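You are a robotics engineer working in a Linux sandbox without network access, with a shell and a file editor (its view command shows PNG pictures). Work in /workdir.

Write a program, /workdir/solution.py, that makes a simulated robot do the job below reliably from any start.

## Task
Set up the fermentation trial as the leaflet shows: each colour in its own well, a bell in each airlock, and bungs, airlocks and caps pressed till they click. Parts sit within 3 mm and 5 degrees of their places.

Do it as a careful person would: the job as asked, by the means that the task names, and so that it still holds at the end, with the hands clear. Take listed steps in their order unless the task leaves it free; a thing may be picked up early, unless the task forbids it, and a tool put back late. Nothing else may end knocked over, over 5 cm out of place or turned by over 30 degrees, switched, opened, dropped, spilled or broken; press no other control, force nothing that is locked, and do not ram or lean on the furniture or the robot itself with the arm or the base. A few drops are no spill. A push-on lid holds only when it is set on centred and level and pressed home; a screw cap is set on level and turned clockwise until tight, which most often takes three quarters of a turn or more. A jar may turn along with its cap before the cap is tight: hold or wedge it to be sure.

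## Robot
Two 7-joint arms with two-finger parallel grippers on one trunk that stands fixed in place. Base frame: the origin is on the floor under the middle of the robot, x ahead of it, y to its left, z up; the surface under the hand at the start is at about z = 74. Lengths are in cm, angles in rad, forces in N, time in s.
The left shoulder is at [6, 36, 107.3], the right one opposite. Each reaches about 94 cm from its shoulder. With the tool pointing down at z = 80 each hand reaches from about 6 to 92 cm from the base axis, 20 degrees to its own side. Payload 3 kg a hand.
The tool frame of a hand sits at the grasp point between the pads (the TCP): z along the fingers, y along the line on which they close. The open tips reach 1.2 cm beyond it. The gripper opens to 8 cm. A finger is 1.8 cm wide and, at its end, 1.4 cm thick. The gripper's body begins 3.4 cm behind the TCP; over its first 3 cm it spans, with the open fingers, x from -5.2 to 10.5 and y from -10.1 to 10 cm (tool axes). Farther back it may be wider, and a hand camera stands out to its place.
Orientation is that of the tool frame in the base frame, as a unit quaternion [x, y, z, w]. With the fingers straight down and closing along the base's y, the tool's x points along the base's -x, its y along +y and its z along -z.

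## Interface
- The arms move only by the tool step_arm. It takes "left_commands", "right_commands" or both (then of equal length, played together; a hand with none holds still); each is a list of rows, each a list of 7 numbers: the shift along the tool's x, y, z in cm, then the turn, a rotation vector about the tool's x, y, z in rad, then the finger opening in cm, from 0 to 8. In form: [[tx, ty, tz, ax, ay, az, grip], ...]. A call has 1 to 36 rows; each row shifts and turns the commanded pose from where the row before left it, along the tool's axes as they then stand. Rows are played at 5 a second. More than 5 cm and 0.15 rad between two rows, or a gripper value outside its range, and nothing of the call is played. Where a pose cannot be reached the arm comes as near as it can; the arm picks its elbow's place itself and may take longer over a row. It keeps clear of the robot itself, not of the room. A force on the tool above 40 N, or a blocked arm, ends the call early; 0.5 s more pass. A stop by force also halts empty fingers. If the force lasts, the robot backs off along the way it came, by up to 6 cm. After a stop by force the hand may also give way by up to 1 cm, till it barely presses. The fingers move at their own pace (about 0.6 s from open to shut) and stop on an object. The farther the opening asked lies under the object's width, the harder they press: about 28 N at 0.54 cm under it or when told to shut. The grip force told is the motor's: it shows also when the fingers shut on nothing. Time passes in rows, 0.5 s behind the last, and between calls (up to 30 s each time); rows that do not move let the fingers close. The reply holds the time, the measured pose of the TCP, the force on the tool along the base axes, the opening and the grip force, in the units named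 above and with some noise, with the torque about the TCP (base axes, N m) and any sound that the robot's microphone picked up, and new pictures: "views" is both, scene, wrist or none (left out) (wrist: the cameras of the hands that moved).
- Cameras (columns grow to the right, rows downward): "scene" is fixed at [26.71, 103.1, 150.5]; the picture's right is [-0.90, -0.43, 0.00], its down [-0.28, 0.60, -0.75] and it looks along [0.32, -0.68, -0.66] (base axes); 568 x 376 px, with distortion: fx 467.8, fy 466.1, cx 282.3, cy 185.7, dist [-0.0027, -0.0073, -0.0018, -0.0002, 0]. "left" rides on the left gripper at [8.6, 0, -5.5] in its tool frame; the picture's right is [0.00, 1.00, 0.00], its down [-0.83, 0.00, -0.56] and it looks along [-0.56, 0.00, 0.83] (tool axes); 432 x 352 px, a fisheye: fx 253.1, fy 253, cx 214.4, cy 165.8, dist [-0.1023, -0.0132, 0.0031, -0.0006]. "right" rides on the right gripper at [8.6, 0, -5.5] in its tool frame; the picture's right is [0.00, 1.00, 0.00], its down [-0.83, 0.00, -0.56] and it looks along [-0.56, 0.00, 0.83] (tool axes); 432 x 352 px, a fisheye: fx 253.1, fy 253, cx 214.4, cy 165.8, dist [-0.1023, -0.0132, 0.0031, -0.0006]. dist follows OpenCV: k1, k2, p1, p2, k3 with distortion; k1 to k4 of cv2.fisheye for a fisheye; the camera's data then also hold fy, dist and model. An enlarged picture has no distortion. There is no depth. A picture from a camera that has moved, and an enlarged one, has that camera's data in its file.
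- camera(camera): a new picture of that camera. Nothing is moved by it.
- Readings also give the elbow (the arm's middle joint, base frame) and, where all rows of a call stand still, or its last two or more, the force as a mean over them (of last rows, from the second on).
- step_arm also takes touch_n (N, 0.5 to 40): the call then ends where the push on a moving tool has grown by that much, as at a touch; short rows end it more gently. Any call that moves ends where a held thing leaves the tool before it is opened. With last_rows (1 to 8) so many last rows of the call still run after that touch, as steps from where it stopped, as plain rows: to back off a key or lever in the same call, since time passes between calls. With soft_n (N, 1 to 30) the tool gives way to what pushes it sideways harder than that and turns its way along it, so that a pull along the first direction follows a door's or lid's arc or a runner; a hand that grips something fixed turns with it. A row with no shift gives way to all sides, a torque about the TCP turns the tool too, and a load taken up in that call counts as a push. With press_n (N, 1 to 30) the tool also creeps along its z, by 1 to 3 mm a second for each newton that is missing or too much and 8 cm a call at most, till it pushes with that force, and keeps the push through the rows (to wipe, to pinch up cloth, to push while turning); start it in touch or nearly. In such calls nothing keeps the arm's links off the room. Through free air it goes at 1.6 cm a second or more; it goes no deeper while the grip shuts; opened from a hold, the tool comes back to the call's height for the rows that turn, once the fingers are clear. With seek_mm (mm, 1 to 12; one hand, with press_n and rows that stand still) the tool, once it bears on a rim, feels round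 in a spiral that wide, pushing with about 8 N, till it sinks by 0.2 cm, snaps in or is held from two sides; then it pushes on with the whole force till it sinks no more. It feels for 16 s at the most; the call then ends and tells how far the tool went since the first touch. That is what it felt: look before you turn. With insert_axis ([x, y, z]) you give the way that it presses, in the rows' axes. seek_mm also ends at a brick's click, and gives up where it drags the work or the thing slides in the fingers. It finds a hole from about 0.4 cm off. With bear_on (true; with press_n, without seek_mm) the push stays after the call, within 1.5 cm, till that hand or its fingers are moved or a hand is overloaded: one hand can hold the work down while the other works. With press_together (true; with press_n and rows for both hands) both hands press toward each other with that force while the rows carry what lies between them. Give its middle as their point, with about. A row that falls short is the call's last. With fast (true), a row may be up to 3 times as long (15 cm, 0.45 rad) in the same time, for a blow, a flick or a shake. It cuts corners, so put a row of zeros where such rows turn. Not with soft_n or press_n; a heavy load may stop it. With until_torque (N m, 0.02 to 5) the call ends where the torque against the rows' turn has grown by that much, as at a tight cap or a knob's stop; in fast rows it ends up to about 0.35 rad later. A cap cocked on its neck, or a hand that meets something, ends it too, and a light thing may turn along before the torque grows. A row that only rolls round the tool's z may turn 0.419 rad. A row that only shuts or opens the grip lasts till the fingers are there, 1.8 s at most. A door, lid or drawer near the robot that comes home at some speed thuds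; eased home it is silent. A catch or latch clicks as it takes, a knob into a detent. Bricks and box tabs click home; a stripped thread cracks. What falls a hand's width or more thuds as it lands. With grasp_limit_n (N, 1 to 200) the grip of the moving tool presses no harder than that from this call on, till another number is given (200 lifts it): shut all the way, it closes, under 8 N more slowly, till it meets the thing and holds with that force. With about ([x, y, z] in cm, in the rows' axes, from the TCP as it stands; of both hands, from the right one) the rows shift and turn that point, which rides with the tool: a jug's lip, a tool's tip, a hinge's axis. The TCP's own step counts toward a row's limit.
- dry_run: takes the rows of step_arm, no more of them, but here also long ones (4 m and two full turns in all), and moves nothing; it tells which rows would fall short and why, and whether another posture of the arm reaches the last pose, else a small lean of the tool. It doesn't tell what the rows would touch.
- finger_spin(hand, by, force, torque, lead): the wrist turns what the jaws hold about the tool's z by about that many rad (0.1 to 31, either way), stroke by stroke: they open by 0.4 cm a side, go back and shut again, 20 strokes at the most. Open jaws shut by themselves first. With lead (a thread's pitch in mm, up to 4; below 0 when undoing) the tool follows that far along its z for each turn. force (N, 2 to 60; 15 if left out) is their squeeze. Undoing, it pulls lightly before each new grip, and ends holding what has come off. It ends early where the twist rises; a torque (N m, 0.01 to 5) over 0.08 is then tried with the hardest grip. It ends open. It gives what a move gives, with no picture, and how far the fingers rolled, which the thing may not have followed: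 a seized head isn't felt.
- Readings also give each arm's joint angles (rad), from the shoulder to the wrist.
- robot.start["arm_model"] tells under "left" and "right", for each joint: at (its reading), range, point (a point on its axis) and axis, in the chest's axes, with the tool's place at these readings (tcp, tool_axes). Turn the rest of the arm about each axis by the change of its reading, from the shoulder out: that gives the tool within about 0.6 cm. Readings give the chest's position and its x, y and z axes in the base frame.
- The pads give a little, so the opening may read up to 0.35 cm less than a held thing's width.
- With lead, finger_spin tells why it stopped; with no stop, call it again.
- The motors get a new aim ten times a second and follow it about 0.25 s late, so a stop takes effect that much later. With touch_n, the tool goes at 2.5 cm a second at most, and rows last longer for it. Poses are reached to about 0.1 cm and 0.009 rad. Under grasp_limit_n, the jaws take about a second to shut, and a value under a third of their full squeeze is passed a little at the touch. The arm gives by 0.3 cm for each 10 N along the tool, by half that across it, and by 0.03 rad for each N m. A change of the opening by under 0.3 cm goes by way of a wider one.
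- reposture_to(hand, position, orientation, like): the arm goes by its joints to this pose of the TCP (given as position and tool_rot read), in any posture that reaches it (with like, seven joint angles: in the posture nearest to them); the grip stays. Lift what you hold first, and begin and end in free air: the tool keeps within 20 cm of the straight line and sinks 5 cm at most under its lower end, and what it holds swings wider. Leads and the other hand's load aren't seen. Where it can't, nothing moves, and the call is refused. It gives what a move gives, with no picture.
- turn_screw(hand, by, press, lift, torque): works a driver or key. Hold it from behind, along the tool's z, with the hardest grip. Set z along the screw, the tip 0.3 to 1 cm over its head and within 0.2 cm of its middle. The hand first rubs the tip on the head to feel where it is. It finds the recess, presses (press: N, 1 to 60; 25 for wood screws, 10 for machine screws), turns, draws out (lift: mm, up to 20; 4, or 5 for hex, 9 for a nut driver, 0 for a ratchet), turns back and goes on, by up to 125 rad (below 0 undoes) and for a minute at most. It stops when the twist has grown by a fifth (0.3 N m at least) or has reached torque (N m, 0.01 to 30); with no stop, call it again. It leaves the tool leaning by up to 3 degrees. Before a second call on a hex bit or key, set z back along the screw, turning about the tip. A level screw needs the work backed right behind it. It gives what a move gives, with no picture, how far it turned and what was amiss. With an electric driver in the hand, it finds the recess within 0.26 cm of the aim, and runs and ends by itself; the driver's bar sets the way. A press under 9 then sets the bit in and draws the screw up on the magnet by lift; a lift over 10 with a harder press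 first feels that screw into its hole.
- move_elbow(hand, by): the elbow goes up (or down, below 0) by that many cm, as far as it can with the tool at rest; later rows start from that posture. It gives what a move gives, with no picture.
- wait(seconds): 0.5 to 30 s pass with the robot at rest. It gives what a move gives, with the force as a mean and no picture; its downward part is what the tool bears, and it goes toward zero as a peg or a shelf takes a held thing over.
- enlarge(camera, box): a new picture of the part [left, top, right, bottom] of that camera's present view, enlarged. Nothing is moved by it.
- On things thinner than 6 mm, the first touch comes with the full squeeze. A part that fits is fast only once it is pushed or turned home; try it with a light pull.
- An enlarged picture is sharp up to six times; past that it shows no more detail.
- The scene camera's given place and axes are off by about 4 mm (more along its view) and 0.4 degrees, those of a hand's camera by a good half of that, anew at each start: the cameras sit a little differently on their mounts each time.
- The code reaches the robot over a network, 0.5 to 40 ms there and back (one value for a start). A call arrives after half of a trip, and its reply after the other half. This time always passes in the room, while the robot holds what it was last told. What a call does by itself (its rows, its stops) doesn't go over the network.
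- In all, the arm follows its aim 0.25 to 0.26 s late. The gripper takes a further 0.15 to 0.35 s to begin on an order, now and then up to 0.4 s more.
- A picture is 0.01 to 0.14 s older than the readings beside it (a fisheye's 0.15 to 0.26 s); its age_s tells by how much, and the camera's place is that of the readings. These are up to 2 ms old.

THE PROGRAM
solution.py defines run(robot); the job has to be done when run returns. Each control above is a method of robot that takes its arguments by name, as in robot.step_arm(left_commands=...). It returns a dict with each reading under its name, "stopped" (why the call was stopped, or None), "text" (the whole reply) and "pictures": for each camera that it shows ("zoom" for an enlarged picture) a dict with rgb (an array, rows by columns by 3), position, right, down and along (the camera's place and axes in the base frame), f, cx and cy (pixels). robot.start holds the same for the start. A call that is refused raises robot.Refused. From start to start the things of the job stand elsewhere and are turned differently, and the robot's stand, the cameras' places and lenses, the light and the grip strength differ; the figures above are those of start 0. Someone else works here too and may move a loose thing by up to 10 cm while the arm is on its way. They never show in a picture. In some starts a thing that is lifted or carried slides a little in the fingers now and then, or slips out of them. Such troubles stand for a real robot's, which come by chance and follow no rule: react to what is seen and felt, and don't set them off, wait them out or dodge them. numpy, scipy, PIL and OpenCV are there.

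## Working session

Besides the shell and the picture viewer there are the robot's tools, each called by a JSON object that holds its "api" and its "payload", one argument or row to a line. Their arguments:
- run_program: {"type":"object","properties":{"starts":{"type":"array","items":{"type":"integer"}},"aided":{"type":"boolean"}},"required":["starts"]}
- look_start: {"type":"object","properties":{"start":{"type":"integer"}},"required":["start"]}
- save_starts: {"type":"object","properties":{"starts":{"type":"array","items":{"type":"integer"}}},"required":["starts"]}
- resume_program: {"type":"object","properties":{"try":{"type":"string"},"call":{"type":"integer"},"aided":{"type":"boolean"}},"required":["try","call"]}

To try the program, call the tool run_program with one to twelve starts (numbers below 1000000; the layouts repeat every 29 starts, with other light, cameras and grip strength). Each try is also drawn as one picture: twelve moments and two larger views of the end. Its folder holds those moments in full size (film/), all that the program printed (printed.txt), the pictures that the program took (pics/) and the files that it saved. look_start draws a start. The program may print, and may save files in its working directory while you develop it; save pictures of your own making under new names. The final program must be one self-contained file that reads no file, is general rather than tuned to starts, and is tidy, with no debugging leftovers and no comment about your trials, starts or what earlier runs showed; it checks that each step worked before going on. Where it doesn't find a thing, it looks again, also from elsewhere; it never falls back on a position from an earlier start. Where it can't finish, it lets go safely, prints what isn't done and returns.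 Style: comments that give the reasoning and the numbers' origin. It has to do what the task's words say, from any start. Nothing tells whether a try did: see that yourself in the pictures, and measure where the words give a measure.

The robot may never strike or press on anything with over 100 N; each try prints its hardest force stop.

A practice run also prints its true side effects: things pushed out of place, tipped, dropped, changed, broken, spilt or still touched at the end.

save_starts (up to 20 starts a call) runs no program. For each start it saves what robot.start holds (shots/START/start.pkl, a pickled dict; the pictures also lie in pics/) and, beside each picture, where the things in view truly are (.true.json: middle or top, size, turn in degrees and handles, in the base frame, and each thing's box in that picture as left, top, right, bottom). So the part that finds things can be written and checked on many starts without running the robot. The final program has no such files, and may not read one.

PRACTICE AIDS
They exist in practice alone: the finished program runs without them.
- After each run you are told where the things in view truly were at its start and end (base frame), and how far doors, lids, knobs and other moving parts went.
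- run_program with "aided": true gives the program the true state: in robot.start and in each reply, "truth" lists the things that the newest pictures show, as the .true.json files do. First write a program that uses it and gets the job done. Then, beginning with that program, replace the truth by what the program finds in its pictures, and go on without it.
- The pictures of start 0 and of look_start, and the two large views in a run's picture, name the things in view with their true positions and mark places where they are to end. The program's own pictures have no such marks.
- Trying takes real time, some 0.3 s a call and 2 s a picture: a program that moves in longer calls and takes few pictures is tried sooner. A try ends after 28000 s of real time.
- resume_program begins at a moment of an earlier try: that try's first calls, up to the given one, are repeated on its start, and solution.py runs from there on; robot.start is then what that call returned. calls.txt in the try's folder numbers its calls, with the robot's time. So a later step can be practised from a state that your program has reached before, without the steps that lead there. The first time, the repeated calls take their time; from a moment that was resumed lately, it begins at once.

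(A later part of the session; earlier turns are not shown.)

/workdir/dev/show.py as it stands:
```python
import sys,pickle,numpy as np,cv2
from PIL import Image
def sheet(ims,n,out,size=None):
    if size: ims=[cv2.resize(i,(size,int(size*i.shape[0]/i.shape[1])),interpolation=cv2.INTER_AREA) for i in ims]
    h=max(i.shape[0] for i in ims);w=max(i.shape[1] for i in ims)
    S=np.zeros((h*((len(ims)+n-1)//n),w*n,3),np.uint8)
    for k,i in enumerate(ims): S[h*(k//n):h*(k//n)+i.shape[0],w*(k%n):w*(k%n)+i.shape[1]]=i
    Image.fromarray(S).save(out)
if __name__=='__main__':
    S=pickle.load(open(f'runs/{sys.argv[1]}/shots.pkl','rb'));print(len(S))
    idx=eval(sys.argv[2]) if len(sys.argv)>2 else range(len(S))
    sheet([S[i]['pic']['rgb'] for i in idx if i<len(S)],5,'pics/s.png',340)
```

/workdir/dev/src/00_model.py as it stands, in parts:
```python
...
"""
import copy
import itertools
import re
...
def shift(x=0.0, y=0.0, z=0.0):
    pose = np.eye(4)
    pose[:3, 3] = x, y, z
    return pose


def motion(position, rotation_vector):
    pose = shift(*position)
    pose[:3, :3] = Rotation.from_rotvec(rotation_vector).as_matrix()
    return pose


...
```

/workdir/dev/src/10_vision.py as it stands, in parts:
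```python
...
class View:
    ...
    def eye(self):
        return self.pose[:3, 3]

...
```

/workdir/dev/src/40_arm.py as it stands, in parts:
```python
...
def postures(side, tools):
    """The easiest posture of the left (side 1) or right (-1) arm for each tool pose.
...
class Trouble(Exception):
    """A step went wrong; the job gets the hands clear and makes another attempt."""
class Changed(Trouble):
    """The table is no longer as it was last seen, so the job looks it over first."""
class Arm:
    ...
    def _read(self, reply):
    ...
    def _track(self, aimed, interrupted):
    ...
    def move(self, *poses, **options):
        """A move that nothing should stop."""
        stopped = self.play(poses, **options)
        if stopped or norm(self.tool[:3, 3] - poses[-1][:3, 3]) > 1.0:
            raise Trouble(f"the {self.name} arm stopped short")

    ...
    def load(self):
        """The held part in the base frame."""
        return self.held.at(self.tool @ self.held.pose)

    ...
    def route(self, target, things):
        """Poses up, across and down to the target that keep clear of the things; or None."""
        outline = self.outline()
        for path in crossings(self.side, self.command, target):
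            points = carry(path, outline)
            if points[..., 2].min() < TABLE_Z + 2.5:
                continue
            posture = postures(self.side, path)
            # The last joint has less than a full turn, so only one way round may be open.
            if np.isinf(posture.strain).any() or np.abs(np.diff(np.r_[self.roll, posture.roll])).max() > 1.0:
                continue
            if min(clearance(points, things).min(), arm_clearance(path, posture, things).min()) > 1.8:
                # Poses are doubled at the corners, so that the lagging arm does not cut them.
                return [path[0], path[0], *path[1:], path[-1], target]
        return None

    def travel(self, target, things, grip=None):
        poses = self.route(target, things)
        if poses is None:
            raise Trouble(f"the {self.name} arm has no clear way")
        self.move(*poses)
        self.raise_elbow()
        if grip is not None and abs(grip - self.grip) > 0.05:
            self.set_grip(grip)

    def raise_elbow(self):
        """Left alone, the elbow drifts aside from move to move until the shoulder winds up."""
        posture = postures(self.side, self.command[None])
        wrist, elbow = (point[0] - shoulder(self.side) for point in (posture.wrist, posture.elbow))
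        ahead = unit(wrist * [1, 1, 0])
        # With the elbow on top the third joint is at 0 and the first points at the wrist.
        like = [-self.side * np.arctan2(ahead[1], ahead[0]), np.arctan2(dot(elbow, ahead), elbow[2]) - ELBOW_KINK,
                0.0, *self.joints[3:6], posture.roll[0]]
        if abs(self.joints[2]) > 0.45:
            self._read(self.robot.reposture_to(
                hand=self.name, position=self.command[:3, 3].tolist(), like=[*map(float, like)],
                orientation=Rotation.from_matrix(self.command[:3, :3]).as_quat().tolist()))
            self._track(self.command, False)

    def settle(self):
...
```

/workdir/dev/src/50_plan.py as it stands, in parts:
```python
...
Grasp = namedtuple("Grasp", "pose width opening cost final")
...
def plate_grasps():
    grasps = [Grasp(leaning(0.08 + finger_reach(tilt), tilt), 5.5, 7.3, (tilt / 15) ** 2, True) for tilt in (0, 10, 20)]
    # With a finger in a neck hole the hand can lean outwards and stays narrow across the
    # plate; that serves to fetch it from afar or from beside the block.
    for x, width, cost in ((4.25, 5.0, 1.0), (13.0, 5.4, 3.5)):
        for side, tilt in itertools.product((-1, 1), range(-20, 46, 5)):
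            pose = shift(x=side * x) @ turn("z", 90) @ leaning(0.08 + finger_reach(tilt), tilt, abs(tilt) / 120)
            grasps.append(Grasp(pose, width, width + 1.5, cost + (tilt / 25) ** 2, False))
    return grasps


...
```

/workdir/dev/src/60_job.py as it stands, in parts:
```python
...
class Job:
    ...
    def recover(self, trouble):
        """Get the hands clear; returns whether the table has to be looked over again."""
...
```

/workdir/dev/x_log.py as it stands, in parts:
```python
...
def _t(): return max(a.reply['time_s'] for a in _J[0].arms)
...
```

```bash
cd /workdir/dev/src; cat 60_job.py; cat ../x_log.py; cat ../cl.sh ../lv.py ../rf.py ../t4.py ../lib.py
```

```text
# ---------------------------------------------------------------- the job

ATTEMPTS = 10           # for each step of the leaflet
SURVEY_Z = 108.0        # clears the leaflet, which is the tallest thing


class Job:
    def __init__(self, robot):
        self.arms = [Arm(robot, "left"), Arm(robot, "right")]
        self.scene = Scene(self.arms)
        self.uncalibrated = list(self.arms)
        self.surveys = 0
        self.oddities = []      # places where a picture showed something that is no part

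    # ------------------------------------------------------------ looking

    def park(self, arm):
        """Out of the other arm's way, and of its camera's."""
        home = shift(40, 54 * arm.side, 112) @ FINGERS_DOWN
        if norm(arm.tool[:3, 3] - home[:3, 3]) > 2:
            arm.travel(home, self.scene.obstacles())

    def engage(self, arm):
        for other in self.arms:
            if other is not arm:
                self.park(other)

    def tour(self, arm, tools, take):
        """A picture from each of the poses that the arm can get to."""
        self.engage(arm)
        views = []
        for tool in tools:
            if arm.route(tool, self.scene.obstacles()):
                arm.travel(tool, self.scene.obstacles(), grip=None if arm.held else 8.0)
                arm.settle()
                views.append(take())
        return views

    def survey_views(self):
        """Pictures of the whole table; every other survey looks from other places and sides."""
        again = self.surveys % 2
        self.surveys += 1
        views = []
        for arm, lanes in zip(self.arms, ((52, 18), (-38, -8))):
            stations = [(36, 0, 0), (56, 0, 0), (74, 0, -15)]      # x, heading and tilt
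            if again:
                stations = [(46, 0, 0), (64, 120 * arm.side, 20), (76, 120 * arm.side, 20)]
            tools = [shift(x, lane + 6 * again * arm.side, SURVEY_Z) @ turn("z", heading) @ leaning(0, tilt)
                     for lane, order in zip(lanes, (stations, stations[::-1])) for x, heading, tilt in order]
            views += self.tour(arm, tools, arm.look)
        return views

    def calibrate(self, arm):
        """Find the camera's error on its mount from views of the block's rings from all sides."""
        block = self.scene.block
        tools = np.array([block.pose @ turn("z", spin) @ leaning(BLOCK_TOP, tilt) @ shift(*(-CAMERA_PLACE - far * CAMERA_SIGHT))
                          for spin in range(0, 360, 15) for tilt, far in ((-20, 34), (0, 26), (25, 24), (50, 26))])
        posture = postures(arm.side, tools)
        usable = (posture.strain < 1.5) & (arm_clearance(tools, posture, self.scene.obstacles()) > 2.5)
        tools, rolls = tools[usable], posture.roll[usable]
        chosen = [np.abs(rolls).argmin()]
        while len(chosen) < 6:      # each as unlike the others as can be
            chosen.append(np.min([norm(rotation_vector(np.linalg.inv(tools[i]) @ tools)) for i in chosen], 0).argmax())
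        rings = carry(block.pose, edges_of(block, None)[:, :3])
        views = self.tour(arm, tools[sorted(chosen, key=lambda i: rolls[i])], lambda: arm.zoom(rings, 1.0))
        fit = Fit(block, views, [0.5, 0.5, 0.1, 0.002, 0.002, 0.03], camera=arm.camera)
        if len(views) < 4 or fit.support < 0.8:
            arm.camera.correction = np.eye(4)
            raise Changed(f"the {arm.name} camera could not be calibrated on the block")
        block.pose = fit.pose

    def survey(self):
        scene = self.scene
        views = self.survey_views()
        if self.uncalibrated:
            for arm in self.arms:
                arm.camera.balance([view for view in views if view.camera is arm.camera])
            scene.table = Table(views)
            scene.locate_big_things(views)
            while self.uncalibrated:
                self.calibrate(self.uncalibrated[-1])
                self.uncalibrated.pop()
        scene.locate(views)

    def check_surroundings(self, arm):
        """Raise Changed if the hand camera shows something where the table should be bare."""
        view = arm.look()
        for centre, _, counts in patches(view, view.labels(self.scene.things(), self.scene.table)):
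            place = view.ground(centre, TABLE_Z)
            shadow = counts[DARK] > 0.7 * counts.sum()
            if not shadow and norm(place - arm.tool[:3, 3]) < 35 and all(norm(place - old) > 4 for old in self.oddities):
                self.oddities.append(place)
                raise Changed(f"something unknown lies near {place[:2].round()}")

    def measure(self, arm, thing, spread, others, frame=None, near=None):
        """Fit a thing in an enlarged picture of it, or of its edges within near = (point, distance)."""
        points = visible_edges(thing, arm.view_from(arm.tool), others)[:, :3]
        if near:
            points = points[norm(points - near[0]) < near[1]]
        if len(points) < 8:
            points = thing.middle()[None]
        return Fit(thing, [arm.zoom(points, 0.4 + 1.5 * max(spread[:3]))], spread, others, frame)

    def measure_held(self, arm):
        """Parts can slide between the pads, and swing about the line on which they close.

        Returns whether the part is held so differently that the plan has to be made anew.
        """
        snug, slack = [0.15, 0.1, 0.15, 0.005, 0.02, 0.005], [0.5, 0.1, 0.5, 0.005, 0.09, 0.005]
        fit = self.measure(arm, arm.load(), snug, [], arm.tool)
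        slid = Fit(arm.load(), fit.views, slack, frame=arm.tool)
        if slid.support > fit.support + 0.08:
            fit = slid
        if fit.support < 0.65:
            views = [arm.look()]
            swung = [Fit(arm.held.at(arm.tool @ turn("y", angle) @ arm.held.pose), views, slack, frame=arm.tool)
                     for angle in range(-90, 91, 10)]
            rough = max(swung, key=lambda fit: fit.support * min(fit.samples, 60))
            fit = max(fit, self.measure(arm, rough.thing, snug, [], arm.tool), key=lambda fit: fit.support)
        if fit.support < 0.45:
            raise Trouble(f"the {arm.held} cannot be made out in the fingers")
        change = np.linalg.inv(arm.load().pose) @ fit.pose
        arm.held.pose = np.linalg.inv(arm.tool) @ fit.pose
        return norm(change[:3, 3]) > 0.8 or norm(rotation_vector(change)) > 0.1

    # ------------------------------------------------------------ picking up and putting down

    def hover(self, arm, tool, grip=None):
        """Go to above a tool pose, still over all loose parts, and see that the way down is free."""
        self.engage(arm)
        lowest = carry(tool, np.vstack([arm.outline(), BODY_POINTS]))[:, 2].min()
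        arm.travel(shift(z=max(HOVER, self.scene.ceiling() + 1 - lowest)) @ tool, self.scene.obstacles(), grip)
        arm.settle()
        self.check_surroundings(arm)

    def pick(self, part, move):
        arm, grasp, others = move.arm, move.grasp, self.scene.things(part)
        self.hover(arm, move.tool, grasp.opening)
        twist = 0.03 if part.kind == "plate" else 0.15 * (abs(part.pose[2, 2]) < 0.7)
        fit = self.measure(arm, part, [0.5, 0.5, 0.03, 0.003, 0.003, twist], others)
        if fit.support < 0.55:
            raise Changed(f"the {part} is not where it was seen")
        tool = fit.pose @ np.linalg.inv(part.pose) @ move.tool
        part.pose = fit.pose
        if np.isinf(rate_tools(arm, part, grasp, (shift(z=0.05) @ tool)[None], others)[0][0]):
            raise Trouble(f"seen from close by, the {part} needs another grasp")
        arm.move(shift(z=HOVER - 1) @ tool, pace=2)
        if arm.play([tool], touch_n=4.5) and arm.tool[2, 3] > tool[2, 3] + 0.25:
            raise Changed(f"the hand touched something on its way down to the {part}")
        arm.set_grip(0.0)
        if not -0.5 < arm.opening - grasp.width < 0.4:
            shut = arm.opening
            arm.set_grip(grasp.opening)
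            raise Changed(f"the fingers shut to {shut} cm on the {part}")
        self.scene.loose.remove(part)
        # The fingers centre and square the part; along them it stays as it was.
        miss = np.linalg.inv(arm.tool) @ tool
        arm.held = part.at(motion(miss[:3, 3] * [1, 0, 1], rotation_vector(miss) * [0, 1, 0]) @ np.linalg.inv(tool) @ part.pose)
        arm.grasp = grasp
        if arm.rise(HOVER) or not arm.holding():
            raise Changed(f"the {part} did not come up with the hand")

    @staticmethod
    def held_grasp(arm):
        return arm.grasp._replace(pose=np.linalg.inv(arm.held.pose))

    @staticmethod
    def let_go(arm):
        arm.set_grip(arm.grasp.opening - 0.3)
        arm.held = None
        arm.rise(HOVER)

    def set_down(self, arm):
        """Put the held part on open table, from where it can be taken to its seat."""
        scene, part = self.scene, arm.load()
        # Fingers that end flush with the part may come down on the table with it.
        grasp = arm.grasp._replace(pose=np.linalg.inv(arm.held.pose))
        plan = scene.relay(part, [Move(0, arm, grasp, None, arm.roll)], scene.slot_of(part), 0.3)
        if not plan:
            raise Trouble(f"there is no place to put the {part} down")
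        move = best_move(arm, plan[1].at(shift(z=0.3) @ plan[1].pose), grasp, scene.things())
        rest = part.at(shift(z=-0.3) @ move.tool @ arm.held.pose)
        self.hover(arm, move.tool)
        if self.measure_held(arm):
            return
        tool = rest.pose @ np.linalg.inv(arm.held.pose)
        arm.move(shift(z=HOVER - 1) @ tool, shift(z=1.0) @ tool, pace=2)
        arm.play([shift(z=-0.5) @ tool], pace=0.15, touch_n=2)
        if arm.tool[2, 3] > tool[2, 3] + 0.5:
            raise Changed(f"the {part} met something over the table")
        self.let_go(arm)
        scene.loose.append(rest)

    # ------------------------------------------------------------ seating

    def sighting(self, arm, tool, base, near):
        """A pose close to tool from which the held part does not hide its seat."""
        aside = unit(tool[:3, 1] * [1, 1, 0])
        ahead = np.cross(UP, aside)
        steps = np.array([a * ahead + b * aside for a in (0, -3, 3, -6, 6) for b in (0, -4, 4, -7, 7)])
        tools = np.array([shift(*step) @ tool for step in steps])
        posture, things = postures(arm.side, tools), self.scene.things()
        room = np.minimum(arm_clearance(tools, posture, things), clearance(carry(tools, arm.outline()), things))
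        merit = np.full(len(tools), -np.inf)
        for i in np.flatnonzero(np.isfinite(posture.strain) & (room > 1.0)):
            hiding = self.scene.hiding(base) + [arm.held.at(tools[i] @ arm.held.pose)]
            points = visible_edges(base, arm.view_from(tools[i]), hiding)[:, :3]
            merit[i] = (norm(points - near[0]) < near[1]).sum() * (1 - 0.04 * norm(steps[i]))
        return tools[merit.argmax()]

    def seat(self, arm, slot, move):
        """Measure the held part and its seat with the same camera, so that its errors cancel, and join them."""
        scene = self.scene
        joint, base, goal = JOINTS[slot[0]], scene.base_of(slot), scene.goal(slot)
        near = (goal.pose[:3, 3] + joint.entry * UP, 30.0 if goal.kind == "plate" else 5.0)
        spin = np.linalg.inv(goal.pose) @ move.tool @ arm.held.pose
        spin[:3, 3] = 0
        # The block's pins stand higher than the wells' rims.
        height = max(joint.entry + 4, scene.ceiling() + 1 - goal.pose[2, 3])
        over = shift(z=height) @ goal.pose @ spin @ np.linalg.inv(arm.held.pose)
        self.engage(arm)
        arm.travel(self.sighting(arm, over, base, near), scene.obstacles())
        arm.settle()
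        if self.measure_held(arm):
            return
        fit = self.measure(arm, base, [0.15, 0.15, 0.02, 0.002, 0.002, 0.003 * (base is scene.block)],
                           scene.hiding(base) + [arm.load()], near=near)
        if fit.support < 0.4:
            raise Changed(f"the {base} is not where it was")
        base.pose = fit.pose
        self.lower(arm, slot, scene.release_pose(slot, self.held_grasp(arm)).pose @ spin @ np.linalg.inv(arm.held.pose))
        self.let_go(arm)
        self.confirm(arm, slot)

    def lower(self, arm, slot, tool):
        """Lower the held part by touch until it is home, which it is with the hand at tool."""
        joint = JOINTS[slot[0]]
        entry = 1.6 if slot[0] == "bell" else joint.entry
        arm.move(shift(z=max(arm.tool[2, 3] - tool[2, 3] - 1, entry + 2)) @ tool, shift(z=entry + 0.6) @ tool, pace=1.5)
        arm.sounds = []
        # The hand gives by up to 0.09 cm for each newton, so the aim lies that much beyond the seat.
        arm.play([shift(z=0 if slot[0] == "bell" else -0.3 - 0.1 * joint.push) @ tool], pace=0.2, touch_n=joint.push)

        def gap():
            return arm.tool[2, 3] - tool[2, 3]

        if not arm.clicked() and gap() > 0.25 and arm.holding():       # caught on an edge: feel for the opening
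            arm.play([arm.command] * 3, press_n=max(joint.push, 8), seek_mm=4, insert_axis=[*map(float, -arm.tool[2, :3])])
        for _ in range(2):
            if joint.clicks and not arm.clicked() and gap() < 0.6 and arm.holding():
                arm.play([shift(z=-3.0) @ arm.command], pace=0.15, touch_n=26)
        # A clicking part that is well in would drag its seat along; it is let go and pressed instead.
        allowed = entry - 0.6 if joint.clicks else 0.3
        if not arm.holding() or (not arm.clicked() and gap() > allowed):
            raise Trouble(f"{self.scene.name(slot)} did not go in; {gap():.1f} cm are missing")

    def inspect(self, arm, slot):
        """How far the part in this slot stands above its seat; None if none is seen there."""
        goal = self.scene.goal(slot)
        top = goal.middle() + goal.height() / 2 * UP
        arm.settle()
        fit = self.measure(arm, goal, [0.1, 0.1, 0.3, 0.01, 0.01, 0], self.scene.hiding(goal),
                           near=(top, 30.0 if goal.kind == "plate" else 6.0))
        # A bell shows only dimly through the airlock's wall.
        return fit.state[2] if fit.support > (0.25 if goal.kind == "bell" else 0.5) else None

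    def go_over(self, slot):
        """Bring a hand, its fingertips together, to above a slot's part; returns the move down onto it."""
        goal = self.scene.goal(slot)
        # At an opening of 1.2 cm the tips span an airlock's rim.
        grasp = Grasp(leaning(goal.height() + TIP, 0), 1.2, 1.2, 0, True)
        things = self.scene.things()
        moves = [best_move(arm, goal, grasp, things, things) for arm in self.arms if not arm.held]
        if not any(moves):
            raise Trouble(f"no hand can get over {self.scene.name(slot)}")
        move = min(filter(None, moves), key=lambda move: move.cost)
        self.engage(move.arm)
        move.arm.travel(shift(z=HOVER) @ move.tool, self.scene.obstacles() + [goal], grip=6.0)
        return move

    def press_home(self, slot):
        """Press on a part from above, harder than any joint needs; returns the arm that did it."""
        move = self.go_over(slot)
        arm = move.arm
        arm.set_grip(move.grasp.opening)
        arm.move(shift(z=2.0) @ move.tool, pace=1.5)
        arm.play([shift(z=-2.0) @ move.tool], pace=0.15, touch_n=26)
        arm.rise(HOVER)
        arm.set_grip(6.0)
        return arm

    def confirm(self, arm, slot):
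        """Count the slot as filled only if the part is seen there, and was heard or pressed home."""
        height = self.inspect(arm, slot)
        if height is not None and JOINTS[slot[0]].clicks and (height > 0.25 or not arm.clicked()):
            height = self.inspect(self.press_home(slot), slot)
        if height is None or height > 0.3:
            raise Changed(f"{self.scene.name(slot)} is not seen in its seat")
        self.scene.seated[slot] = self.scene.goal(slot)

    # ------------------------------------------------------------ deciding what to do

    def relocate(self, part):
        """Move a part to where it is easier to get at; returns whether there was a way to."""
        picks = possible_picks(self.arms, part, self.scene.things(part))
        plan = picks and self.scene.relay(part, picks, self.scene.slot_of(part))
        if plan:
            self.pick(part, plan[0])
            while plan[0].arm.held:
                self.set_down(plan[0].arm)
        return bool(plan)

    def clear_way_to(self, part):
        """Move aside a neighbour that hems the part in."""
        neighbours = sorted(self.scene.loose, key=lambda other: norm(other.middle() - part.middle()))[1:6]
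        for count in (1, 2, 3):
            for group in itertools.combinations(neighbours, count):
                if possible_picks(self.arms, part, self.scene.things(part, *group)):
                    return any(self.relocate(other) for other in group)
        return False

    def make_room(self):
        """Fetch now a part that the growing assembly would put out of reach; returns whether it did."""
        for part in self.scene.loose:
            slot = self.scene.slot_of(part)
            later = self.scene.at_turn_of(slot, part)
            # A plate that needs two grasps is best fetched while the wells beside it are empty.
            fine = self.scene.transfer(part, slot, later) if part.kind == "plate" else possible_picks(self.arms, part, later)
            if not fine and (self.relocate(part) or self.clear_way_to(part)):
                return True
        return False

    def advance(self, slots):
        """One action towards filling one of these slots."""
        scene = self.scene
        for arm in self.arms:
            if arm.held:
                for slot in slots:
                    move = scene.suits(arm.held, slot) and scene.seat_move(arm, slot, self.held_grasp(arm), scene.things())
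                    if move:
                        return self.seat(arm, slot, move)
                return self.set_down(arm)
        if not scene.seated and self.make_room():
            return None
        wanted = [(slot, part) for slot in slots for part in scene.loose if scene.suits(part, slot)]
        for slot, part in wanted:
            move = scene.transfer(part, slot, scene.things(part))
            if move:
                return self.pick(part, move)
        if any(self.relocate(part) for _, part in wanted) or any(self.clear_way_to(part) for _, part in wanted):
            return None
        if wanted:
            raise Changed(f"no grasp was found for the {wanted[0][1]}")
        # A part that is nowhere on the table may have dropped into its seat.
        arm = self.go_over(slots[0]).arm
        arm.sounds = []
        return self.confirm(arm, slots[0])

    def recover(self, trouble):
        """Get the hands clear; returns whether the table has to be looked over again."""
        print(f"Trying again: {trouble}.")
        changed = isinstance(trouble, Changed)
        for arm in self.arms:
            if arm.tool[2, 3] < SURVEY_Z - HOVER:
                arm.rise(5)
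            if arm.held and not arm.holding():
                print(f"The {arm.held} has slipped out of the fingers.")
                arm.held, changed = None, True
        return changed

    def work(self):
        outdated = True
        for step in STEPS:
            troubles = 0
            while slots := [slot for slot in step if slot not in self.scene.seated]:
                try:
                    if outdated:
                        self.survey()
                        outdated = False
                    self.advance(slots)
                except Trouble as trouble:
                    troubles += 1
                    outdated |= self.recover(trouble)
                    if troubles == ATTEMPTS:
                        return

    def finish(self):
        """Put down what is held, take the hands away and tell what is left undone."""
        for arm in self.arms:
            try:
                while arm.held:
                    self.set_down(arm)
                self.park(arm)
            except Trouble as trouble:
                print(f"Stopping here: {trouble}.")
        undone = [self.scene.name(slot) for slot in SLOTS if slot not in self.scene.seated]
        print("Not in place: " + ", ".join(undone) + "." if undone else "The trial is set up.")


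def run(robot):
    job = Job(robot)
    job.work()
    job.finish()
# ---- development logging (not part of the final program)
import pickle as _pk, time as _time, traceback as _tb
_LOG=[]; _J=[None]
def _t(): return max(a.reply['time_s'] for a in _J[0].arms)
def _pv(v): return dict(pic={k:x for k,x in v.picture.items()},tool=v.tool,arm=[a.name for a in _J[0].arms if a.camera is v.camera][0],opening=v.opening_,corr=v.camera.correction,gain=v.camera.gain)
_vi=View.__init__
def _vinit(s,picture,camera,tool,opening,load=()): _vi(s,picture,camera,tool,opening,load); s.opening_=opening
View.__init__=_vinit
def _pt(t): return dict(kind=t.kind,colour=t.colour,pose=t.pose,rings=t.rings)
_fi=Fit.__init__
def _finit(s,thing,views,spread,others=(),frame=None,camera=None):
    _fi(s,thing,views,spread,others,frame,camera)
    who=_tb.extract_stack(limit=4); who=who[-3].name if who[-2].name=='measure' else who[-2].name
    if who!='sharpen' or s.support<.6: print(f'  [{len(_LOG)}] t{_t():.0f} {who} {thing} sup {s.support:.2f}/{s.samples} d {s.state[:3].round(2)} r {s.state[3:6].round(3)} at {s.thing.middle().round(2)}'+(f' cam {s.state[6:].round(3)}' if camera else ''))
    _LOG.append(dict(type='fit',who=who,thing=_pt(thing),views=[_pv(v) for v in views] if who!='sharpen' else [],spread=spread,others=[_pt(o) for o in others],frame=frame,pose=s.pose,support=s.support,t=_t()))
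Fit.__init__=_finit
_lo=Scene.locate
def _locate(s,views,*a,**k):
    _lo(s,views,*a,**k)
    print(f' [{len(_LOG)}] LOCATE',len(s.loose),' | '.join(f'{p} {p.middle()[:2].round(1)} {p.score:.2f}'+('' if p.pose[2,2]>.9 else f' axis{p.pose[:3,2].round(1)}') for p in s.loose))
    _LOG.append(dict(type='locate',views=[_pv(v) for v in views],things=[_pt(o) for o in s.things()],seated={k:_pt(v) for k,v in s.seated.items()}))
Scene.locate=_locate
_lk=Arm.look
def _look(s):
    v=_lk(s)
    if _tb.extract_stack(limit=2)[0].name!='tour': _LOG.append(dict(type='look',views=[_pv(v)],things=[_pt(o) for o in _J[0].scene.things()],t=_t()))
    return v
Arm.look=_look
_pl=Arm.play
def _play(s,poses,pace=4.8,**o):
    r=_pl(s,poses,pace,**o); rep=s.reply
    if o or r or rep.get('heard'): print(f'    t{_t():.0f} {s.name} {({k:v for k,v in o.items() if k!="insert_axis"})} left {(poses[-1][:3,3]-s.tool[:3,3]).round(2)} F {rep[s.name+"_contact_force"]} open {s.opening} heard {rep.get("heard")} stop {str(r)[:110]}')
    if not r and norm(poses[-1][:3,3]-s.tool[:3,3])>0.6 and not o: print('    SHORT',s.name,'aim',poses[-1][:3,3].round(1),'pred',postures(s.side,s.tool[None]),[l for l in rep['text'].split('\n') if 'reach' in l or 'stopped' in l],rep[s.name+'_joint angles'])
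    return r
Arm.play=_play
_pi=Job.pick
def _pick(s,part,move):
    g=move.grasp; print(f'PICK t{_t():.0f} {part} at {part.middle().round(1)} {move.arm.name} cost {move.cost:.1f} tilt {np.degrees(np.arctan2(g.pose[2,0],-g.pose[2,2])):.0f} off {g.pose[:2,3].round(2)} final {g.final} roll {move.roll:.1f}')
    _pi(s,part,move); print('    grip',move.arm.opening)
Job.pick=_pick
_ji=Job.__init__
def _jinit(s,robot): _J[0]=s; _ji(s,robot)
Job.__init__=_jinit
_run=run
def run(robot):
    np.set_printoptions(suppress=True,linewidth=250); t=_time.process_time()
    try: _run(robot)
    except Exception: print(_tb.format_exc()[-1500:])
    finally:
        for e in _LOG:
            for v in e['views']:
                if not isinstance(v['pic']['rgb'],bytes): v['pic']['rgb']=cv2.imencode('.jpg',v['pic']['rgb'],[1,97,cv2.IMWRITE_JPEG_SAMPLING_FACTOR,cv2.IMWRITE_JPEG_SAMPLING_FACTOR_444])[1].tobytes()
        _pk.dump(_LOG,open('log.pkl','wb'))
        print('\n'*3+'.'*1500)
        print('END seated',len(_J[0].scene.seated),'cpu',round(_time.process_time()-t))
#!/bin/bash
# condensed log
grep -E '^(PICK|Trouble|The |Not |END|  \[|    t|    grip| \[|.*Error|<run)' /workdir/runs/$1*/printed.txt | tr -s ' ' | sed -E 's/stop stopped in row ([0-9]+).*/STOP\1/; s/heard None//; s/stop None//' | cut -c1-${2:-170}
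# view log entries: python lv.py RUN i j k ...
from lib import *
def th(d):
    t=Thing(d['kind'],d['colour'],d['pose']); t.rings=d['rings']; return t
def vw(v):
    c=Camera(); c.correction=v['corr']; c.gain=v['gain']; p=dict(v['pic']); p['rgb']=cv2.imdecode(np.frombuffer(p['rgb'],np.uint8),1)
    return View(p,c,v['tool'],v['opening'])
def log(run): return pickle.load(open(glob.glob(f'/workdir/runs/{run}*/log.pkl')[0],'rb'))
if __name__=='__main__':
    L=log(sys.argv[1]); ims=[]
    for a in sys.argv[2:]:
        i,_,sub=a.partition(':'); e=L[int(i)]
        vs=[vw(v) for v in e['views']]
        if sub: vs=[vs[int(k)] for k in sub.split(',')]
        for v in vs:
            if e['type']=='fit': im=draw(v,[th(e['thing']).at(e['pose'])],[th(o) for o in e['others']])
            else: im=draw(v,[th(o) for o in e['things'] if o['kind'] in PROFILES or o['kind'] in('block','plate','rack','leaflet')])
            cv2.putText(im,a,(5,20),0,.6,(255,255,255),2); ims.append(im)
    n=min(len(ims),3 if len(ims)<=6 else 4); sheet(ims,n,'/workdir/pics/s.png',480 if len(ims)<=6 else 380)
# refit log entries: python rf.py RUN i j k
from lv import *
np.set_printoptions(suppress=True,linewidth=200)
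L=log(sys.argv[1]); ims=[]
for a in sys.argv[2:]:
    e=L[int(a)]; vs=[vw(v) for v in e['views']]; sp=list(e['spread'])
    if e['who']=='measure_held': sp[1]=0.12
    f=Fit(th(e['thing']),vs,sp,[th(o) for o in e['others']],e['frame'])
    print(a,e['who'],f.thing,f'was {e["support"]:.2f} now {f.support:.2f}/{f.samples}',f.state[:3].round(2),f.state[3:].round(3),f.thing.middle().round(2))
    im=draw(vs[0],[f.thing],[th(o) for o in e['others']]); cv2.putText(im,a,(5,20),0,.6,(255,255,255),2); ims.append(im)
sheet(ims,3 if len(ims)<=6 else 4,'/workdir/pics/s.png',440 if len(ims)<=6 else 340)
# offline planning on the surveyed layouts
from lib import *
np.set_printoptions(suppress=True)
class FakeRobot:
    def __init__(s,st): s.start=pickle.load(open(f'/workdir/shots/{st}/start.pkl','rb'))
def getjob(st):
    job=Job(FakeRobot(st)); V=load_views(f'011_start{st}'); sc=job.scene
    for a in job.arms: a.roll=0
    sc.table=Table(V); sc.locate(V); return job
def desc(m): return m and f'{m.arm.name} cost {m.cost:.1f} tilt {np.degrees(np.arctan2(m.grasp.pose[2,0],-m.grasp.pose[2,2])):.0f} off {m.grasp.pose[:2,3].round(2)} dir {m.tool[:3,2].round(2)}'
def report(job):
    sc=job.scene
    for part in sorted(sc.loose,key=lambda p:list(JOINTS).index(p.kind)):
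        t=time.time(); slot=sc.slot_of(part); m=sc.transfer(part,slot,sc.at_turn_of(slot,part)); tag=''
        if not m:
            picks=possible_picks(job.arms,part,sc.things(part)); r=picks and sc.relay(part,picks,slot); m=r and r[0]; tag=f'RELAY {r and r[1].pose[:2,3]} later-picks {len(possible_picks(job.arms,part,sc.at_turn_of(slot,part)))}'
        if tag or m.cost>3: print('  ',part,part.middle().round(),tag,desc(m),f'{time.time()-t:.1f}s')
if __name__=='__main__':
  for st in map(int,sys.argv[1:]):
    job=getjob(st); t=time.time(); print('START',st); report(job); print('   total',round(time.time()-t))
import glob,pickle,sys,time,numpy as np
from PIL import Image
sys.path.insert(0,'/workdir/dev')
for f in sorted(glob.glob('/workdir/dev/src/*.py')): exec(compile(open(f).read(),f,'exec'))
from show import sheet
def tool_of(read,h): return motion(read[h+'_position'],Rotation.from_quat(read[h+'_tool_rot']).as_rotvec())
def load_views(run,cams=None,balance=True):
    S=pickle.load(open(f'/workdir/runs/{run}/shots.pkl','rb')); cams=cams or {'left':Camera(),'right':Camera()}
    V=[]
    for s in S:
        if s['cam']=='scene': V.append(None); continue
        v=View(s['pic'],cams[s['cam']],tool_of(s['read'],s['cam']),s['read'][s['cam']+'_opening']); v.shot=s; V.append(v)
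    if balance:
        for c in cams.values():
            vs=[v for v in V if v and v.camera is c and v.fisheye]
            if vs: c.balance(vs)
    return V
LC=np.array([(150,128,95),(255,0,0),(0,200,0),(0,0,255),(255,255,0),(230,230,230),(0,0,0),(90,0,90)],np.uint8)
def draw(view,things,others=(),k=1):
    im=np.clip(view.picture['rgb']*view.camera.gain,0,255).astype(np.uint8).copy()
    if k>1: im=cv2.resize(im,None,fx=k,fy=k,interpolation=cv2.INTER_CUBIC)
    for th in things:
        r=visible_edges(th,view,[o for o in others if o is not th])
        for u in view.project(r[:,:3]): cv2.circle(im,tuple(np.rint(((u+.5)*k-.5)*16).astype(int)),16,(255,255,0) if th.kind!='bell' else (255,0,255),-1,cv2.LINE_AA,4)
    return im
def yaw_of(p): return round(float(np.degrees(np.arctan2(p[1,0],p[0,0]))),2)
```

View /workdir/start0/pics/000_scene.png

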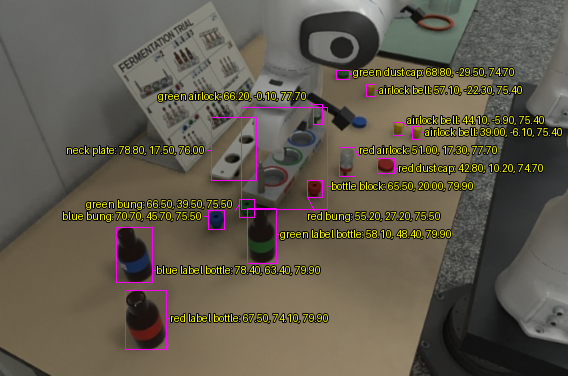

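```bash
cd /workdir; ls runs; ls pics | head -50; cd dev; ./cl.sh 018_start9 | tail -60; cat ../runs/019*/printed.txt | head -60
```

```text
002_start0
003_start9
004_start0
005_start0
006_start0
007_start0
008_start0
009_start0
010_start0
011_start10
011_start12
011_start13
011_start14
011_start17
011_start2
011_start5
011_start9
012_start13
013_start0
014_start0
015_start0
016_start0
017_start0
018_start14
018_start17
018_start2
018_start9
019_start0
a.png
b.png
m_airlock.png
m_bell.png
m_bottle.png
m_bung.png
m_cap.png
m_plate.png
m_post.png
s.png
s1.png
sheet0.png
sheet12.png
sheet16.png
sheet4.png
sheet8.png
sv12.png
sv2.png
sv9.png
PICK t687 red bottle at [83.2 36.9 79.9] left cost 0.8 tilt -0 off [0. 0.] final True roll -0.4
 [55] t695 pick red bottle sup 0.75/208 d [-0.33 0.02 -0.05] r [-0. -0.001 0. ] at [82.89 36.88 79.82]
 t699 left {'touch_n': 4.5} left [-0.08 -0.07 0.05] F [0.4, -0.3, -0.5] open 4.83  
 grip 3.14
 [56] t707 measure_held red bottle sup 0.75/186 d [ 0.03 0.16 -0.07] r [ 0.011 0.009 -0. ] at [74.03 10.71 88.03]
 [57] t707 measure_held red bottle sup 0.75/186 d [ 0.03 0.16 -0.07] r [ 0.011 0.009 -0. ] at [74.03 10.71 88.03]
 [58] t707 seat block sup 1.00/81 d [0. 0. 0.] r [-0. 0. 0.001] at [70.79 3.44 79.92]
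 t713 left {'touch_n': 4} left [-0.04 0.03 -0.69] F [0.0, 0.8, 0.8] open 3.14  STOP17
 [59] t718 inspect red bottle sup 0.72/112 d [ 0.05 -0.04 -0.01] r [-0.009 -0.001 0. ] at [69.31 11.76 80.68]
PICK t718 plate at [46. -0. 74.4] right cost 0.9 tilt -0 off [0. 0.] final True roll -1.3
 [61] t731 pick plate sup 0.86/170 d [-0.03 0.18 -0. ] r [-0.002 -0.001 0.006] at [45.97 0.18 74.4 ]
 t735 right {'touch_n': 4.5} left [ 0.02 0.05 -0.07] F [0.2, 0.6, -0.5] open 7.33  
 grip 5.49
 [62] t743 measure_held plate sup 0.92/98 d [-0.01 -0.01 0.01] r [-0. -0.001 -0.003] at [63.53 5.16 90.88]
 [63] t743 measure_held plate sup 0.90/98 d [-0.01 -0.01 0.01] r [-0. -0.001 -0.003] at [63.53 5.15 90.88]
 [64] t743 seat block sup 0.00/0 d [0. 0. 0.] r [0. 0. 0.] at [70.79 3.44 79.92]
 [68] LOCATE 10 red bung [62.8 29.4] 0.85 | green bung [53.7 19.8] 0.79 | blue bung [69.3 35.6] 0.75 | blue cap [51.1 11.2] 0.74 | blue airlock [ 83.3 -16.2] 0.69 | yello
 [69] t822 measure_held plate sup 0.90/100 d [-0.01 0.04 -0.01] r [-0. 0.002 0. ] at [63.34 5.16 90.88]
 [70] t822 measure_held plate sup 0.88/100 d [-0.12 0.03 0.02] r [-0. 0.004 0. ] at [63.32 5.26 90.86]
 [71] t822 seat block sup 0.00/0 d [0. 0. 0.] r [0. 0. 0.] at [70.65 3.41 79.92]
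 [75] LOCATE 10 red bung [62.9 29.5] 0.87 | green bung [53.7 19.8] 0.79 | blue cap [51.1 11.2] 0.75 | blue bung [69.4 35.6] 0.75 | red cap [ 52.7 -30.6] 0.70 | yellow bel
 [76] t909 measure_held plate sup 0.88/104 d [-0.02 -0.04 0.04] r [ 0. -0.001 0.001] at [63.23 5.09 90.68]
 [77] t909 measure_held plate sup 0.94/104 d [-0.04 -0.04 0.05] r [ 0. -0.001 0.001] at [63.22 5.12 90.68]
 [78] t909 seat block sup 0.00/8 d [-0.03 -0.11 -0. ] r [-0. 0. 0.] at [70.68 3.31 79.92]
 [79] t974 sharpen block sup 0.59/1270 d [-0.07 -0.02 0. ] r [0. 0. 0.01] at [70.64 3.41 79.92]
 [82] LOCATE 11 red bung [62.8 29.4] 0.84 | green bung [53.7 19.8] 0.80 | blue bung [69.3 35.6] 0.76 | blue cap [51.1 11.2] 0.74 | blue airlock [ 83.2 -16.3] 0.68 | yello
 [83] t990 measure_held plate sup 0.92/103 d [-0.04 0.01 0.01] r [0. 0.003 0.001] at [63.13 5.1 90.96]
 [84] t990 measure_held plate sup 0.93/103 d [ 0.03 0.01 -0.01] r [0. 0.002 0.001] at [63.14 5.02 90.98]
 [85] t990 seat block sup 0.00/0 d [0. 0. 0.] r [0. 0. 0.] at [70.64 3.41 79.92]
 [89] LOCATE 10 red bung [62.9 29.5] 0.87 | green bung [53.7 19.8] 0.79 | blue cap [51.1 11.2] 0.75 | blue bung [69.3 35.6] 0.75 | red cap [ 52.7 -30.4] 0.70 | yellow bel
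 [90] t1077 measure_held plate sup 0.86/106 d [-0.06 0.02 0.02] r [-0. 0.003 0.001] at [63.31 5.34 90.95]
 [91] t1077 measure_held plate sup 0.91/105 d [ 0.05 0.02 -0.01] r [-0.001 0.002 0. ] at [63.32 5.23 90.98]
 [92] t1077 seat block sup 0.00/0 d [0. 0. 0.] r [0. 0. 0.] at [70.72 3.42 79.92]
 [96] LOCATE 10 red bung [62.8 29.5] 0.85 | green bung [53.7 19.8] 0.80 | blue bung [69.2 35.6] 0.75 | blue cap [51.1 11.2] 0.74 | blue airlock [ 83.3 -16.4] 0.69 | yello
 [97] t1158 measure_held plate sup 0.93/105 d [ 0.11 -0.01 -0.04] r [-0. -0.002 -0. ] at [63.27 4.89 91.04]
 [98] t1158 measure_held plate sup 0.90/105 d [ 0.1 -0.01 -0.03] r [ 0. -0.002 -0. ] at [63.26 4.91 91.04]
 [99] t1158 seat block sup 0.00/0 d [0. 0. 0.] r [0. 0. 0.] at [70.66 3.4 79.92]
 [103] LOCATE 10 red bung [62.9 29.5] 0.87 | green bung [53.7 19.8] 0.79 | blue bung [69.4 35.6] 0.76 | blue cap [51.1 11.2] 0.75 | red cap [ 52.9 -30.4] 0.69 | yellow be
 [104] t1247 measure_held plate sup 0.88/105 d [-0.1 0.03 0.05] r [-0. 0.003 0.002] at [63.38 5.16 90.95]
 [105] t1247 measure_held plate sup 0.90/105 d [-0.07 0.03 0.03] r [-0. 0.003 0.002] at [63.38 5.13 90.96]
 [106] t1247 seat block sup 0.00/0 d [0. 0. 0.] r [0. 0. 0.] at [70.72 3.42 79.92]
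 [109] t1313 sharpen rack sup 0.59/507 d [ 0.17 -0.1 -0. ] r [ 0. -0. -0.081] at [ 79.17 -28.1 75.65]
 [110] LOCATE 10 red bung [62.8 29.4] 0.85 | green bung [53.7 19.8] 0.80 | blue bung [69.2 35.6] 0.75 | blue cap [51. 11.2] 0.75 | blue airlock [ 83.2 -16.4] 0.69 | green
 [111] t1329 measure_held plate sup 0.91/103 d [ 0.1 -0.03 -0.06] r [ 0.001 -0.002 -0.003] at [63.43 5.03 91.01]
 [112] t1329 measure_held plate sup 0.89/103 d [ 0.11 -0.03 -0.06] r [ 0.001 -0.003 -0.003] at [63.43 5.02 91.01]
 [113] t1329 seat block sup 0.00/0 d [0. 0. 0.] r [0. 0. 0.] at [70.65 3.42 79.92]
 [117] LOCATE 10 red bung [63. 29.5] 0.86 | green bung [53.8 19.8] 0.79 | blue cap [51.1 11.2] 0.76 | blue bung [69.3 35.6] 0.75 | red cap [ 52.5 -30.4] 0.70 | yellow bel
 [118] t1418 measure_held plate sup 0.94/100 d [-0.03 0.04 -0.01] r [-0.001 0.002 0. ] at [63.23 5.11 90.96]
 [119] t1418 measure_held plate sup 0.91/100 d [-0.07 0.04 -0. ] r [-0.001 0.002 0. ] at [63.22 5.15 90.95]
 [120] t1418 seat block sup 0.00/0 d [0. 0. 0.] r [0. 0. 0.] at [70.72 3.43 79.92]
 [121] t1484 sharpen block sup 0.60/1278 d [-0.08 -0.03 0. ] r [0. 0. 0.009] at [70.64 3.4 79.92]
 [124] LOCATE 10 red bung [62.8 29.5] 0.84 | green bung [53.7 19.8] 0.80 | blue bung [69.3 35.6] 0.75 | blue cap [51.1 11.2] 0.75 | yellow bell [42.2 27.8] 0.68 | yellow 
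 [125] t1500 measure_held plate sup 0.93/100 d [ 0.07 -0.03 -0.02] r [ 0. -0.002 0.001] at [63.14 4.96 91.08]
 [126] t1500 measure_held plate sup 0.94/100 d [ 0.08 -0.03 -0.02] r [ 0. -0.002 0.001] at [63.14 4.96 91.08]
 [127] t1500 seat block sup 0.00/0 d [0. 0. 0.] r [0. 0. 0.] at [70.64 3.4 79.92]
 [129] t1506 measure_held plate sup 0.79/100 d [-0.03 -0. 0.03] r [-0. 0.002 -0.002] at [46. 0.16 82.83]
 [130] t1506 measure_held plate sup 0.80/100 d [-0.03 -0. 0.03] r [-0. 0.002 -0.002] at [46. 0.16 82.83]
 t1510 right {'touch_n': 2} left [-0.07 0.07 -0.48] F [0.1, 0.8, -0.9] open 5.49  STOP8
Not in place: the plate, the bung of the green well, the bung of the blue well, the bung of the red well, the airlock of the green well, the airlock of the blue well, the
END seated 3 cpu 243
r [ 40. -54. 112.] [ 0.26 -0.68 -0.62  2.45 -0.39  1.29 -0.14] -> [-0.22 -0.56 -0.23  2.47 -0.13  1.22 -0.37] 1.5 s [-0.03  0.04 -0.03] []
l [ 46.  58. 108.] [ 0.09 -0.33 -0.55  2.35 -0.19  1.09 -0.35] -> [-0.35 -0.28 -0.14  2.35 -0.04  1.07 -0.47] 1.5 s [-0.02  0.03 -0.04] []
r [ 76. -14. 108.] [ 0.64  0.5  -0.48  1.48  0.56  1.03  2.07] -> [ 0.64  0.5  -0.48  1.49  0.56  1.03  2.08] 0.7 s [-0.08  0.08 -0.02] []
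r [ 64. -14. 108.] [ 1.36  0.19 -1.09  2.    0.55  0.86  2.07] -> [ 1.36  0.19 -1.09  2.    0.55  0.87  2.07] 0.7 s [0.01 0.   0.  ] []
r [ 46. -14. 108.] [ 1.52 -0.48 -0.92  2.34 -0.42  1.15  0.85] -> [ 0.8  -0.29 -0.28  2.35 -0.1   1.07  0.58] 1.9 s [ 0.04  0.02 -0.08] []
r [ 40. -54. 112.] [ 0.4  -0.75 -0.73  2.45 -0.48  1.33 -0.06] -> [-0.22 -0.56 -0.23  2.48 -0.13  1.21 -0.37] 1.7 s [-0.01  0.04  0.04] []
l [ 40.  54. 112.] [ 0.29 -0.7  -0.65  2.46 -0.41  1.3  -0.11] -> [-0.21 -0.56 -0.23  2.48 -0.13  1.22 -0.37] 1.6 s [ 0.01  0.01 -0.03] []
l [ 40.  54. 112.] [ 0.12 -0.64 -0.52  2.47 -0.31  1.26 -0.21] -> [-0.29 -0.55 -0.17  2.48 -0.09  1.22 -0.41] 1.4 s [ 0.05 -0.01  0.01] []
r [ 76. -14. 108.] [ 0.64  0.5  -0.48  1.48  0.56  1.03  2.07] -> [ 0.64  0.5  -0.48  1.48  0.56  1.03  2.07] 0.7 s [-0.01 -0.01 -0.02] []
r [ 64. -14. 108.] [ 1.35  0.19 -1.08  2.    0.55  0.86  2.08] -> [ 1.35  0.19 -1.08  2.    0.54  0.86  2.08] 0.7 s [-0.05 -0.16 -0.02] []
r [ 46. -14. 108.] [ 1.51 -0.48 -0.92  2.34 -0.42  1.14  0.84] -> [ 0.8  -0.29 -0.28  2.35 -0.09  1.07  0.57] 1.9 s [ 0.04 -0.04  0.01] []
wind up
[ 2.24 -0.92 -1.92  1.5  -0.87  1.34 -2.23]
r [ 75. -40. 100.] [ 2.24 -0.92 -1.92  1.5  -0.87  1.34 -2.23] -> [-0.47  0.56  0.52  1.53 -0.3   1.13 -2.5 ] 5.2 s [0.01 0.03 0.05] []
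r [ 75. -40. 100.] [-0.47  0.56  0.52  1.53 -0.3   1.13 -2.5 ] -> [-0.19  0.51  0.17  1.54 -0.09  1.1  -2.62] 1.3 s [-0.01  0.02  0.02] []
```

```bash
cd /workdir/dev; cat > t6.py <<'E'
from lib import *
np.set_printoptions(suppress=True,precision=2)
S=pickle.load(open('/workdir/shots/2/start.pkl','rb'))
def fk(h,q):
    m=S['arm_model'][h]
    T=np.eye(4)
    for j,a in zip(m['joints'],q):
        p=np.array(j['point']); T=T@shift(*p)@motion((0,0,0),np.array(j['axis'])*(a-j['at']))@shift(*-p)
    return (T@np.r_[m['tcp'],1])[:3]
print(S['arm_model']['left'].keys() if hasattr(S['arm_model']['left'],'keys') else type(S['arm_model']['left']))
for a,b in [([0.26,-0.68,-0.62,2.45,-0.39,1.29,-0.14],[-0.22,-0.56,-0.23,2.47,-0.13,1.22,-0.37]),([1.52,-0.48,-0.92,2.34,-0.42,1.15,0.85],[0.8,-0.29,-0.28,2.35,-0.1,1.07,0.58]),([2.24,-0.92,-1.92,1.5,-0.87,1.34,-2.23],[-0.47,0.56,0.52,1.53,-0.3,1.13,-2.5]),([-0.47,0.56,0.52,1.53,-0.3,1.13,-2.5],[-0.19,0.51,0.17,1.54,-0.09,1.1,-2.62])]:
    a=np.array(a);b=np.array(b); P=np.array([fk('right',a+s*(b-a)) for s in np.linspace(0,1,11)]); print(P[0],P[5]-P[0],P[-1]-P[0])
E
python t6.py
```

```text
dict_keys(['at', 'range', 'point', 'axis', 'slides', 'tcp', 'tool_axes'])Traceback (most recent call last):
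  File "/workdir/dev/t6.py", line 12, in <module>
    a=np.array(a);b=np.array(b); P=np.array([fk('right',a+s*(b-a)) for s in np.linspace(0,1,11)]); print(P[0],P[5]-P[0],P[-1]-P[0])
                                             ~~^^^^^^^^^^^^^^^^^^^
  File "/workdir/dev/t6.py", line 7, in fk
    for j,a in zip(m['joints'],q):
                   ~^^^^^^^^^^
KeyError: 'joints'
```

```bash
cd /workdir/dev; sed -i "s/for j,a in zip(m\['joints'\],q):/for j,a in zip([dict(at=x,point=y,axis=z) for x,y,z in zip(m['at'],m['point'],m['axis'])],q):/" t6.py; python t6.py
```

```text
dict_keys(['at', 'range', 'point', 'axis', 'slides', 'tcp', 'tool_axes'])
[ 40.14 -53.98   5.01] [-0.33  0.06  0.64] [-0.2  -0.01 -0.07]
[ 45.72 -13.97   0.45] [ 0.11 -0.3   1.76] [ 0.44 -0.12  0.29]
[ 74.87 -39.74  -7.45] [-9.94  1.58 43.38] [ 0.27 -0.2   0.51]
[ 75.13 -39.95  -6.94] [-0.1   0.3  -0.61] [-0.02  0.39 -0.27]
```

```bash
cd /workdir/dev; python - <<'E'
import re
def sub(f,a,b,n=1):
    s=open(f).read(); assert a in s,(f,a); open(f,'w').write(s.replace(a,b) if n==0 else s.replace(a,b,n))
sub('src/50_plan.py','((4.25, 5.0, 1.0), (13.0, 5.4, 3.5))','((4.25, 4.5, 1.0), (13.1, 5.2, 3.5))')
sub('src/50_plan.py','Grasp(pose, width, width + 1.5, cost','Grasp(pose, width, width + 2.0, cost')
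sub('src/40_arm.py','''        """Poses up, across and down to the target that keep clear of the things; or None."""''','''        """Poses from over the hand to over the target that keep clear of the things; or None."""''')
sub('src/40_arm.py','''                # Poses are doubled at the corners, so that the lagging arm does not cut them.
                return [path[0], path[0], *path[1:], path[-1], target]
''','''                return list(path)
''')
sub('src/40_arm.py','''        poses = self.route(target, things)
        if poses is None:
            raise Trouble(f"the {self.name} arm has no clear way")
        self.move(*poses)
        self.raise_elbow()
''','''        path = self.route(target, things)
        if path is None:
            raise Trouble(f"the {self.name} arm has no clear way")
        self.move(path[0], *path)       # a pause at the corner, which the lagging arm would cut
        self.raise_elbow()
        if path[-1][2, 3] > target[2, 3] + 0.01:
            self.move(target)
''')
sub('src/40_arm.py','''        posture = postures(self.side, self.command[None])
        wrist, elbow =''','''        if abs(self.joints[2]) < 0.45:      # from here the tool strays under 2 cm on the way back
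            return
        posture = postures(self.side, self.command[None])
        wrist, elbow =''')
sub('src/40_arm.py','''        if abs(self.joints[2]) > 0.45:
            self._read(self.robot.reposture_to(
                hand=self.name, position=self.command[:3, 3].tolist(), like=[*map(float, like)],
                orientation=Rotation.from_matrix(self.command[:3, :3]).as_quat().tolist()))
            self._track(self.command, False)
''','''        with contextlib.suppress(self.robot.Refused):       # then the posture stays as it is
            self._read(self.robot.reposture_to(
                hand=self.name, position=self.command[:3, 3].tolist(), like=[*map(float, like)],
                orientation=Rotation.from_matrix(self.command[:3, :3]).as_quat().tolist()))
            self._track(self.command, False)
''')
sub('src/00_model.py','import copy\n','import contextlib\nimport copy\n')
sub('src/60_job.py','(64, 120 * arm.side, 20), (76, 120 * arm.side, 20)','(64, -120 * arm.side, 20), (76, -120 * arm.side, 20)')
sub('src/60_job.py','for a in (0, -3, 3, -6, 6) for b in (0, -4, 4, -7, 7)])','for a in (0, -3, 3, -6, 6)\n                          for b in (0, -4, 4, -7, 7, -11, 11, -15, 15)])')
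sub('src/60_job.py','''        if fit.support < 0.4:
            raise Changed(f"the {base} is not where it was")
        base.pose = fit.pose
''','''        if fit.samples >= 20:       # else too little of it shows to improve on what is known
            if fit.support < 0.4:
                raise Changed(f"the {base} is not where it was")
            base.pose = fit.pose
''')
sub('src/60_job.py','outdated |= self.recover(trouble)','outdated |= self.recover(trouble) or troubles % 2 == 0')
s=open('x_log.py').read()
s+='''
ATTEMPTS=4
_rc=Job.recover
def _recover(s,tr):
    print(f'Trouble t{_t():.0f}',type(tr).__name__,tr); return _rc(s,tr)
Job.recover=_recover
'''
open('x_log.py','w').write(s)
E
python build.py x_log.py; grep -n "^(Trying" cl.sh
```

```text
(no output)
```

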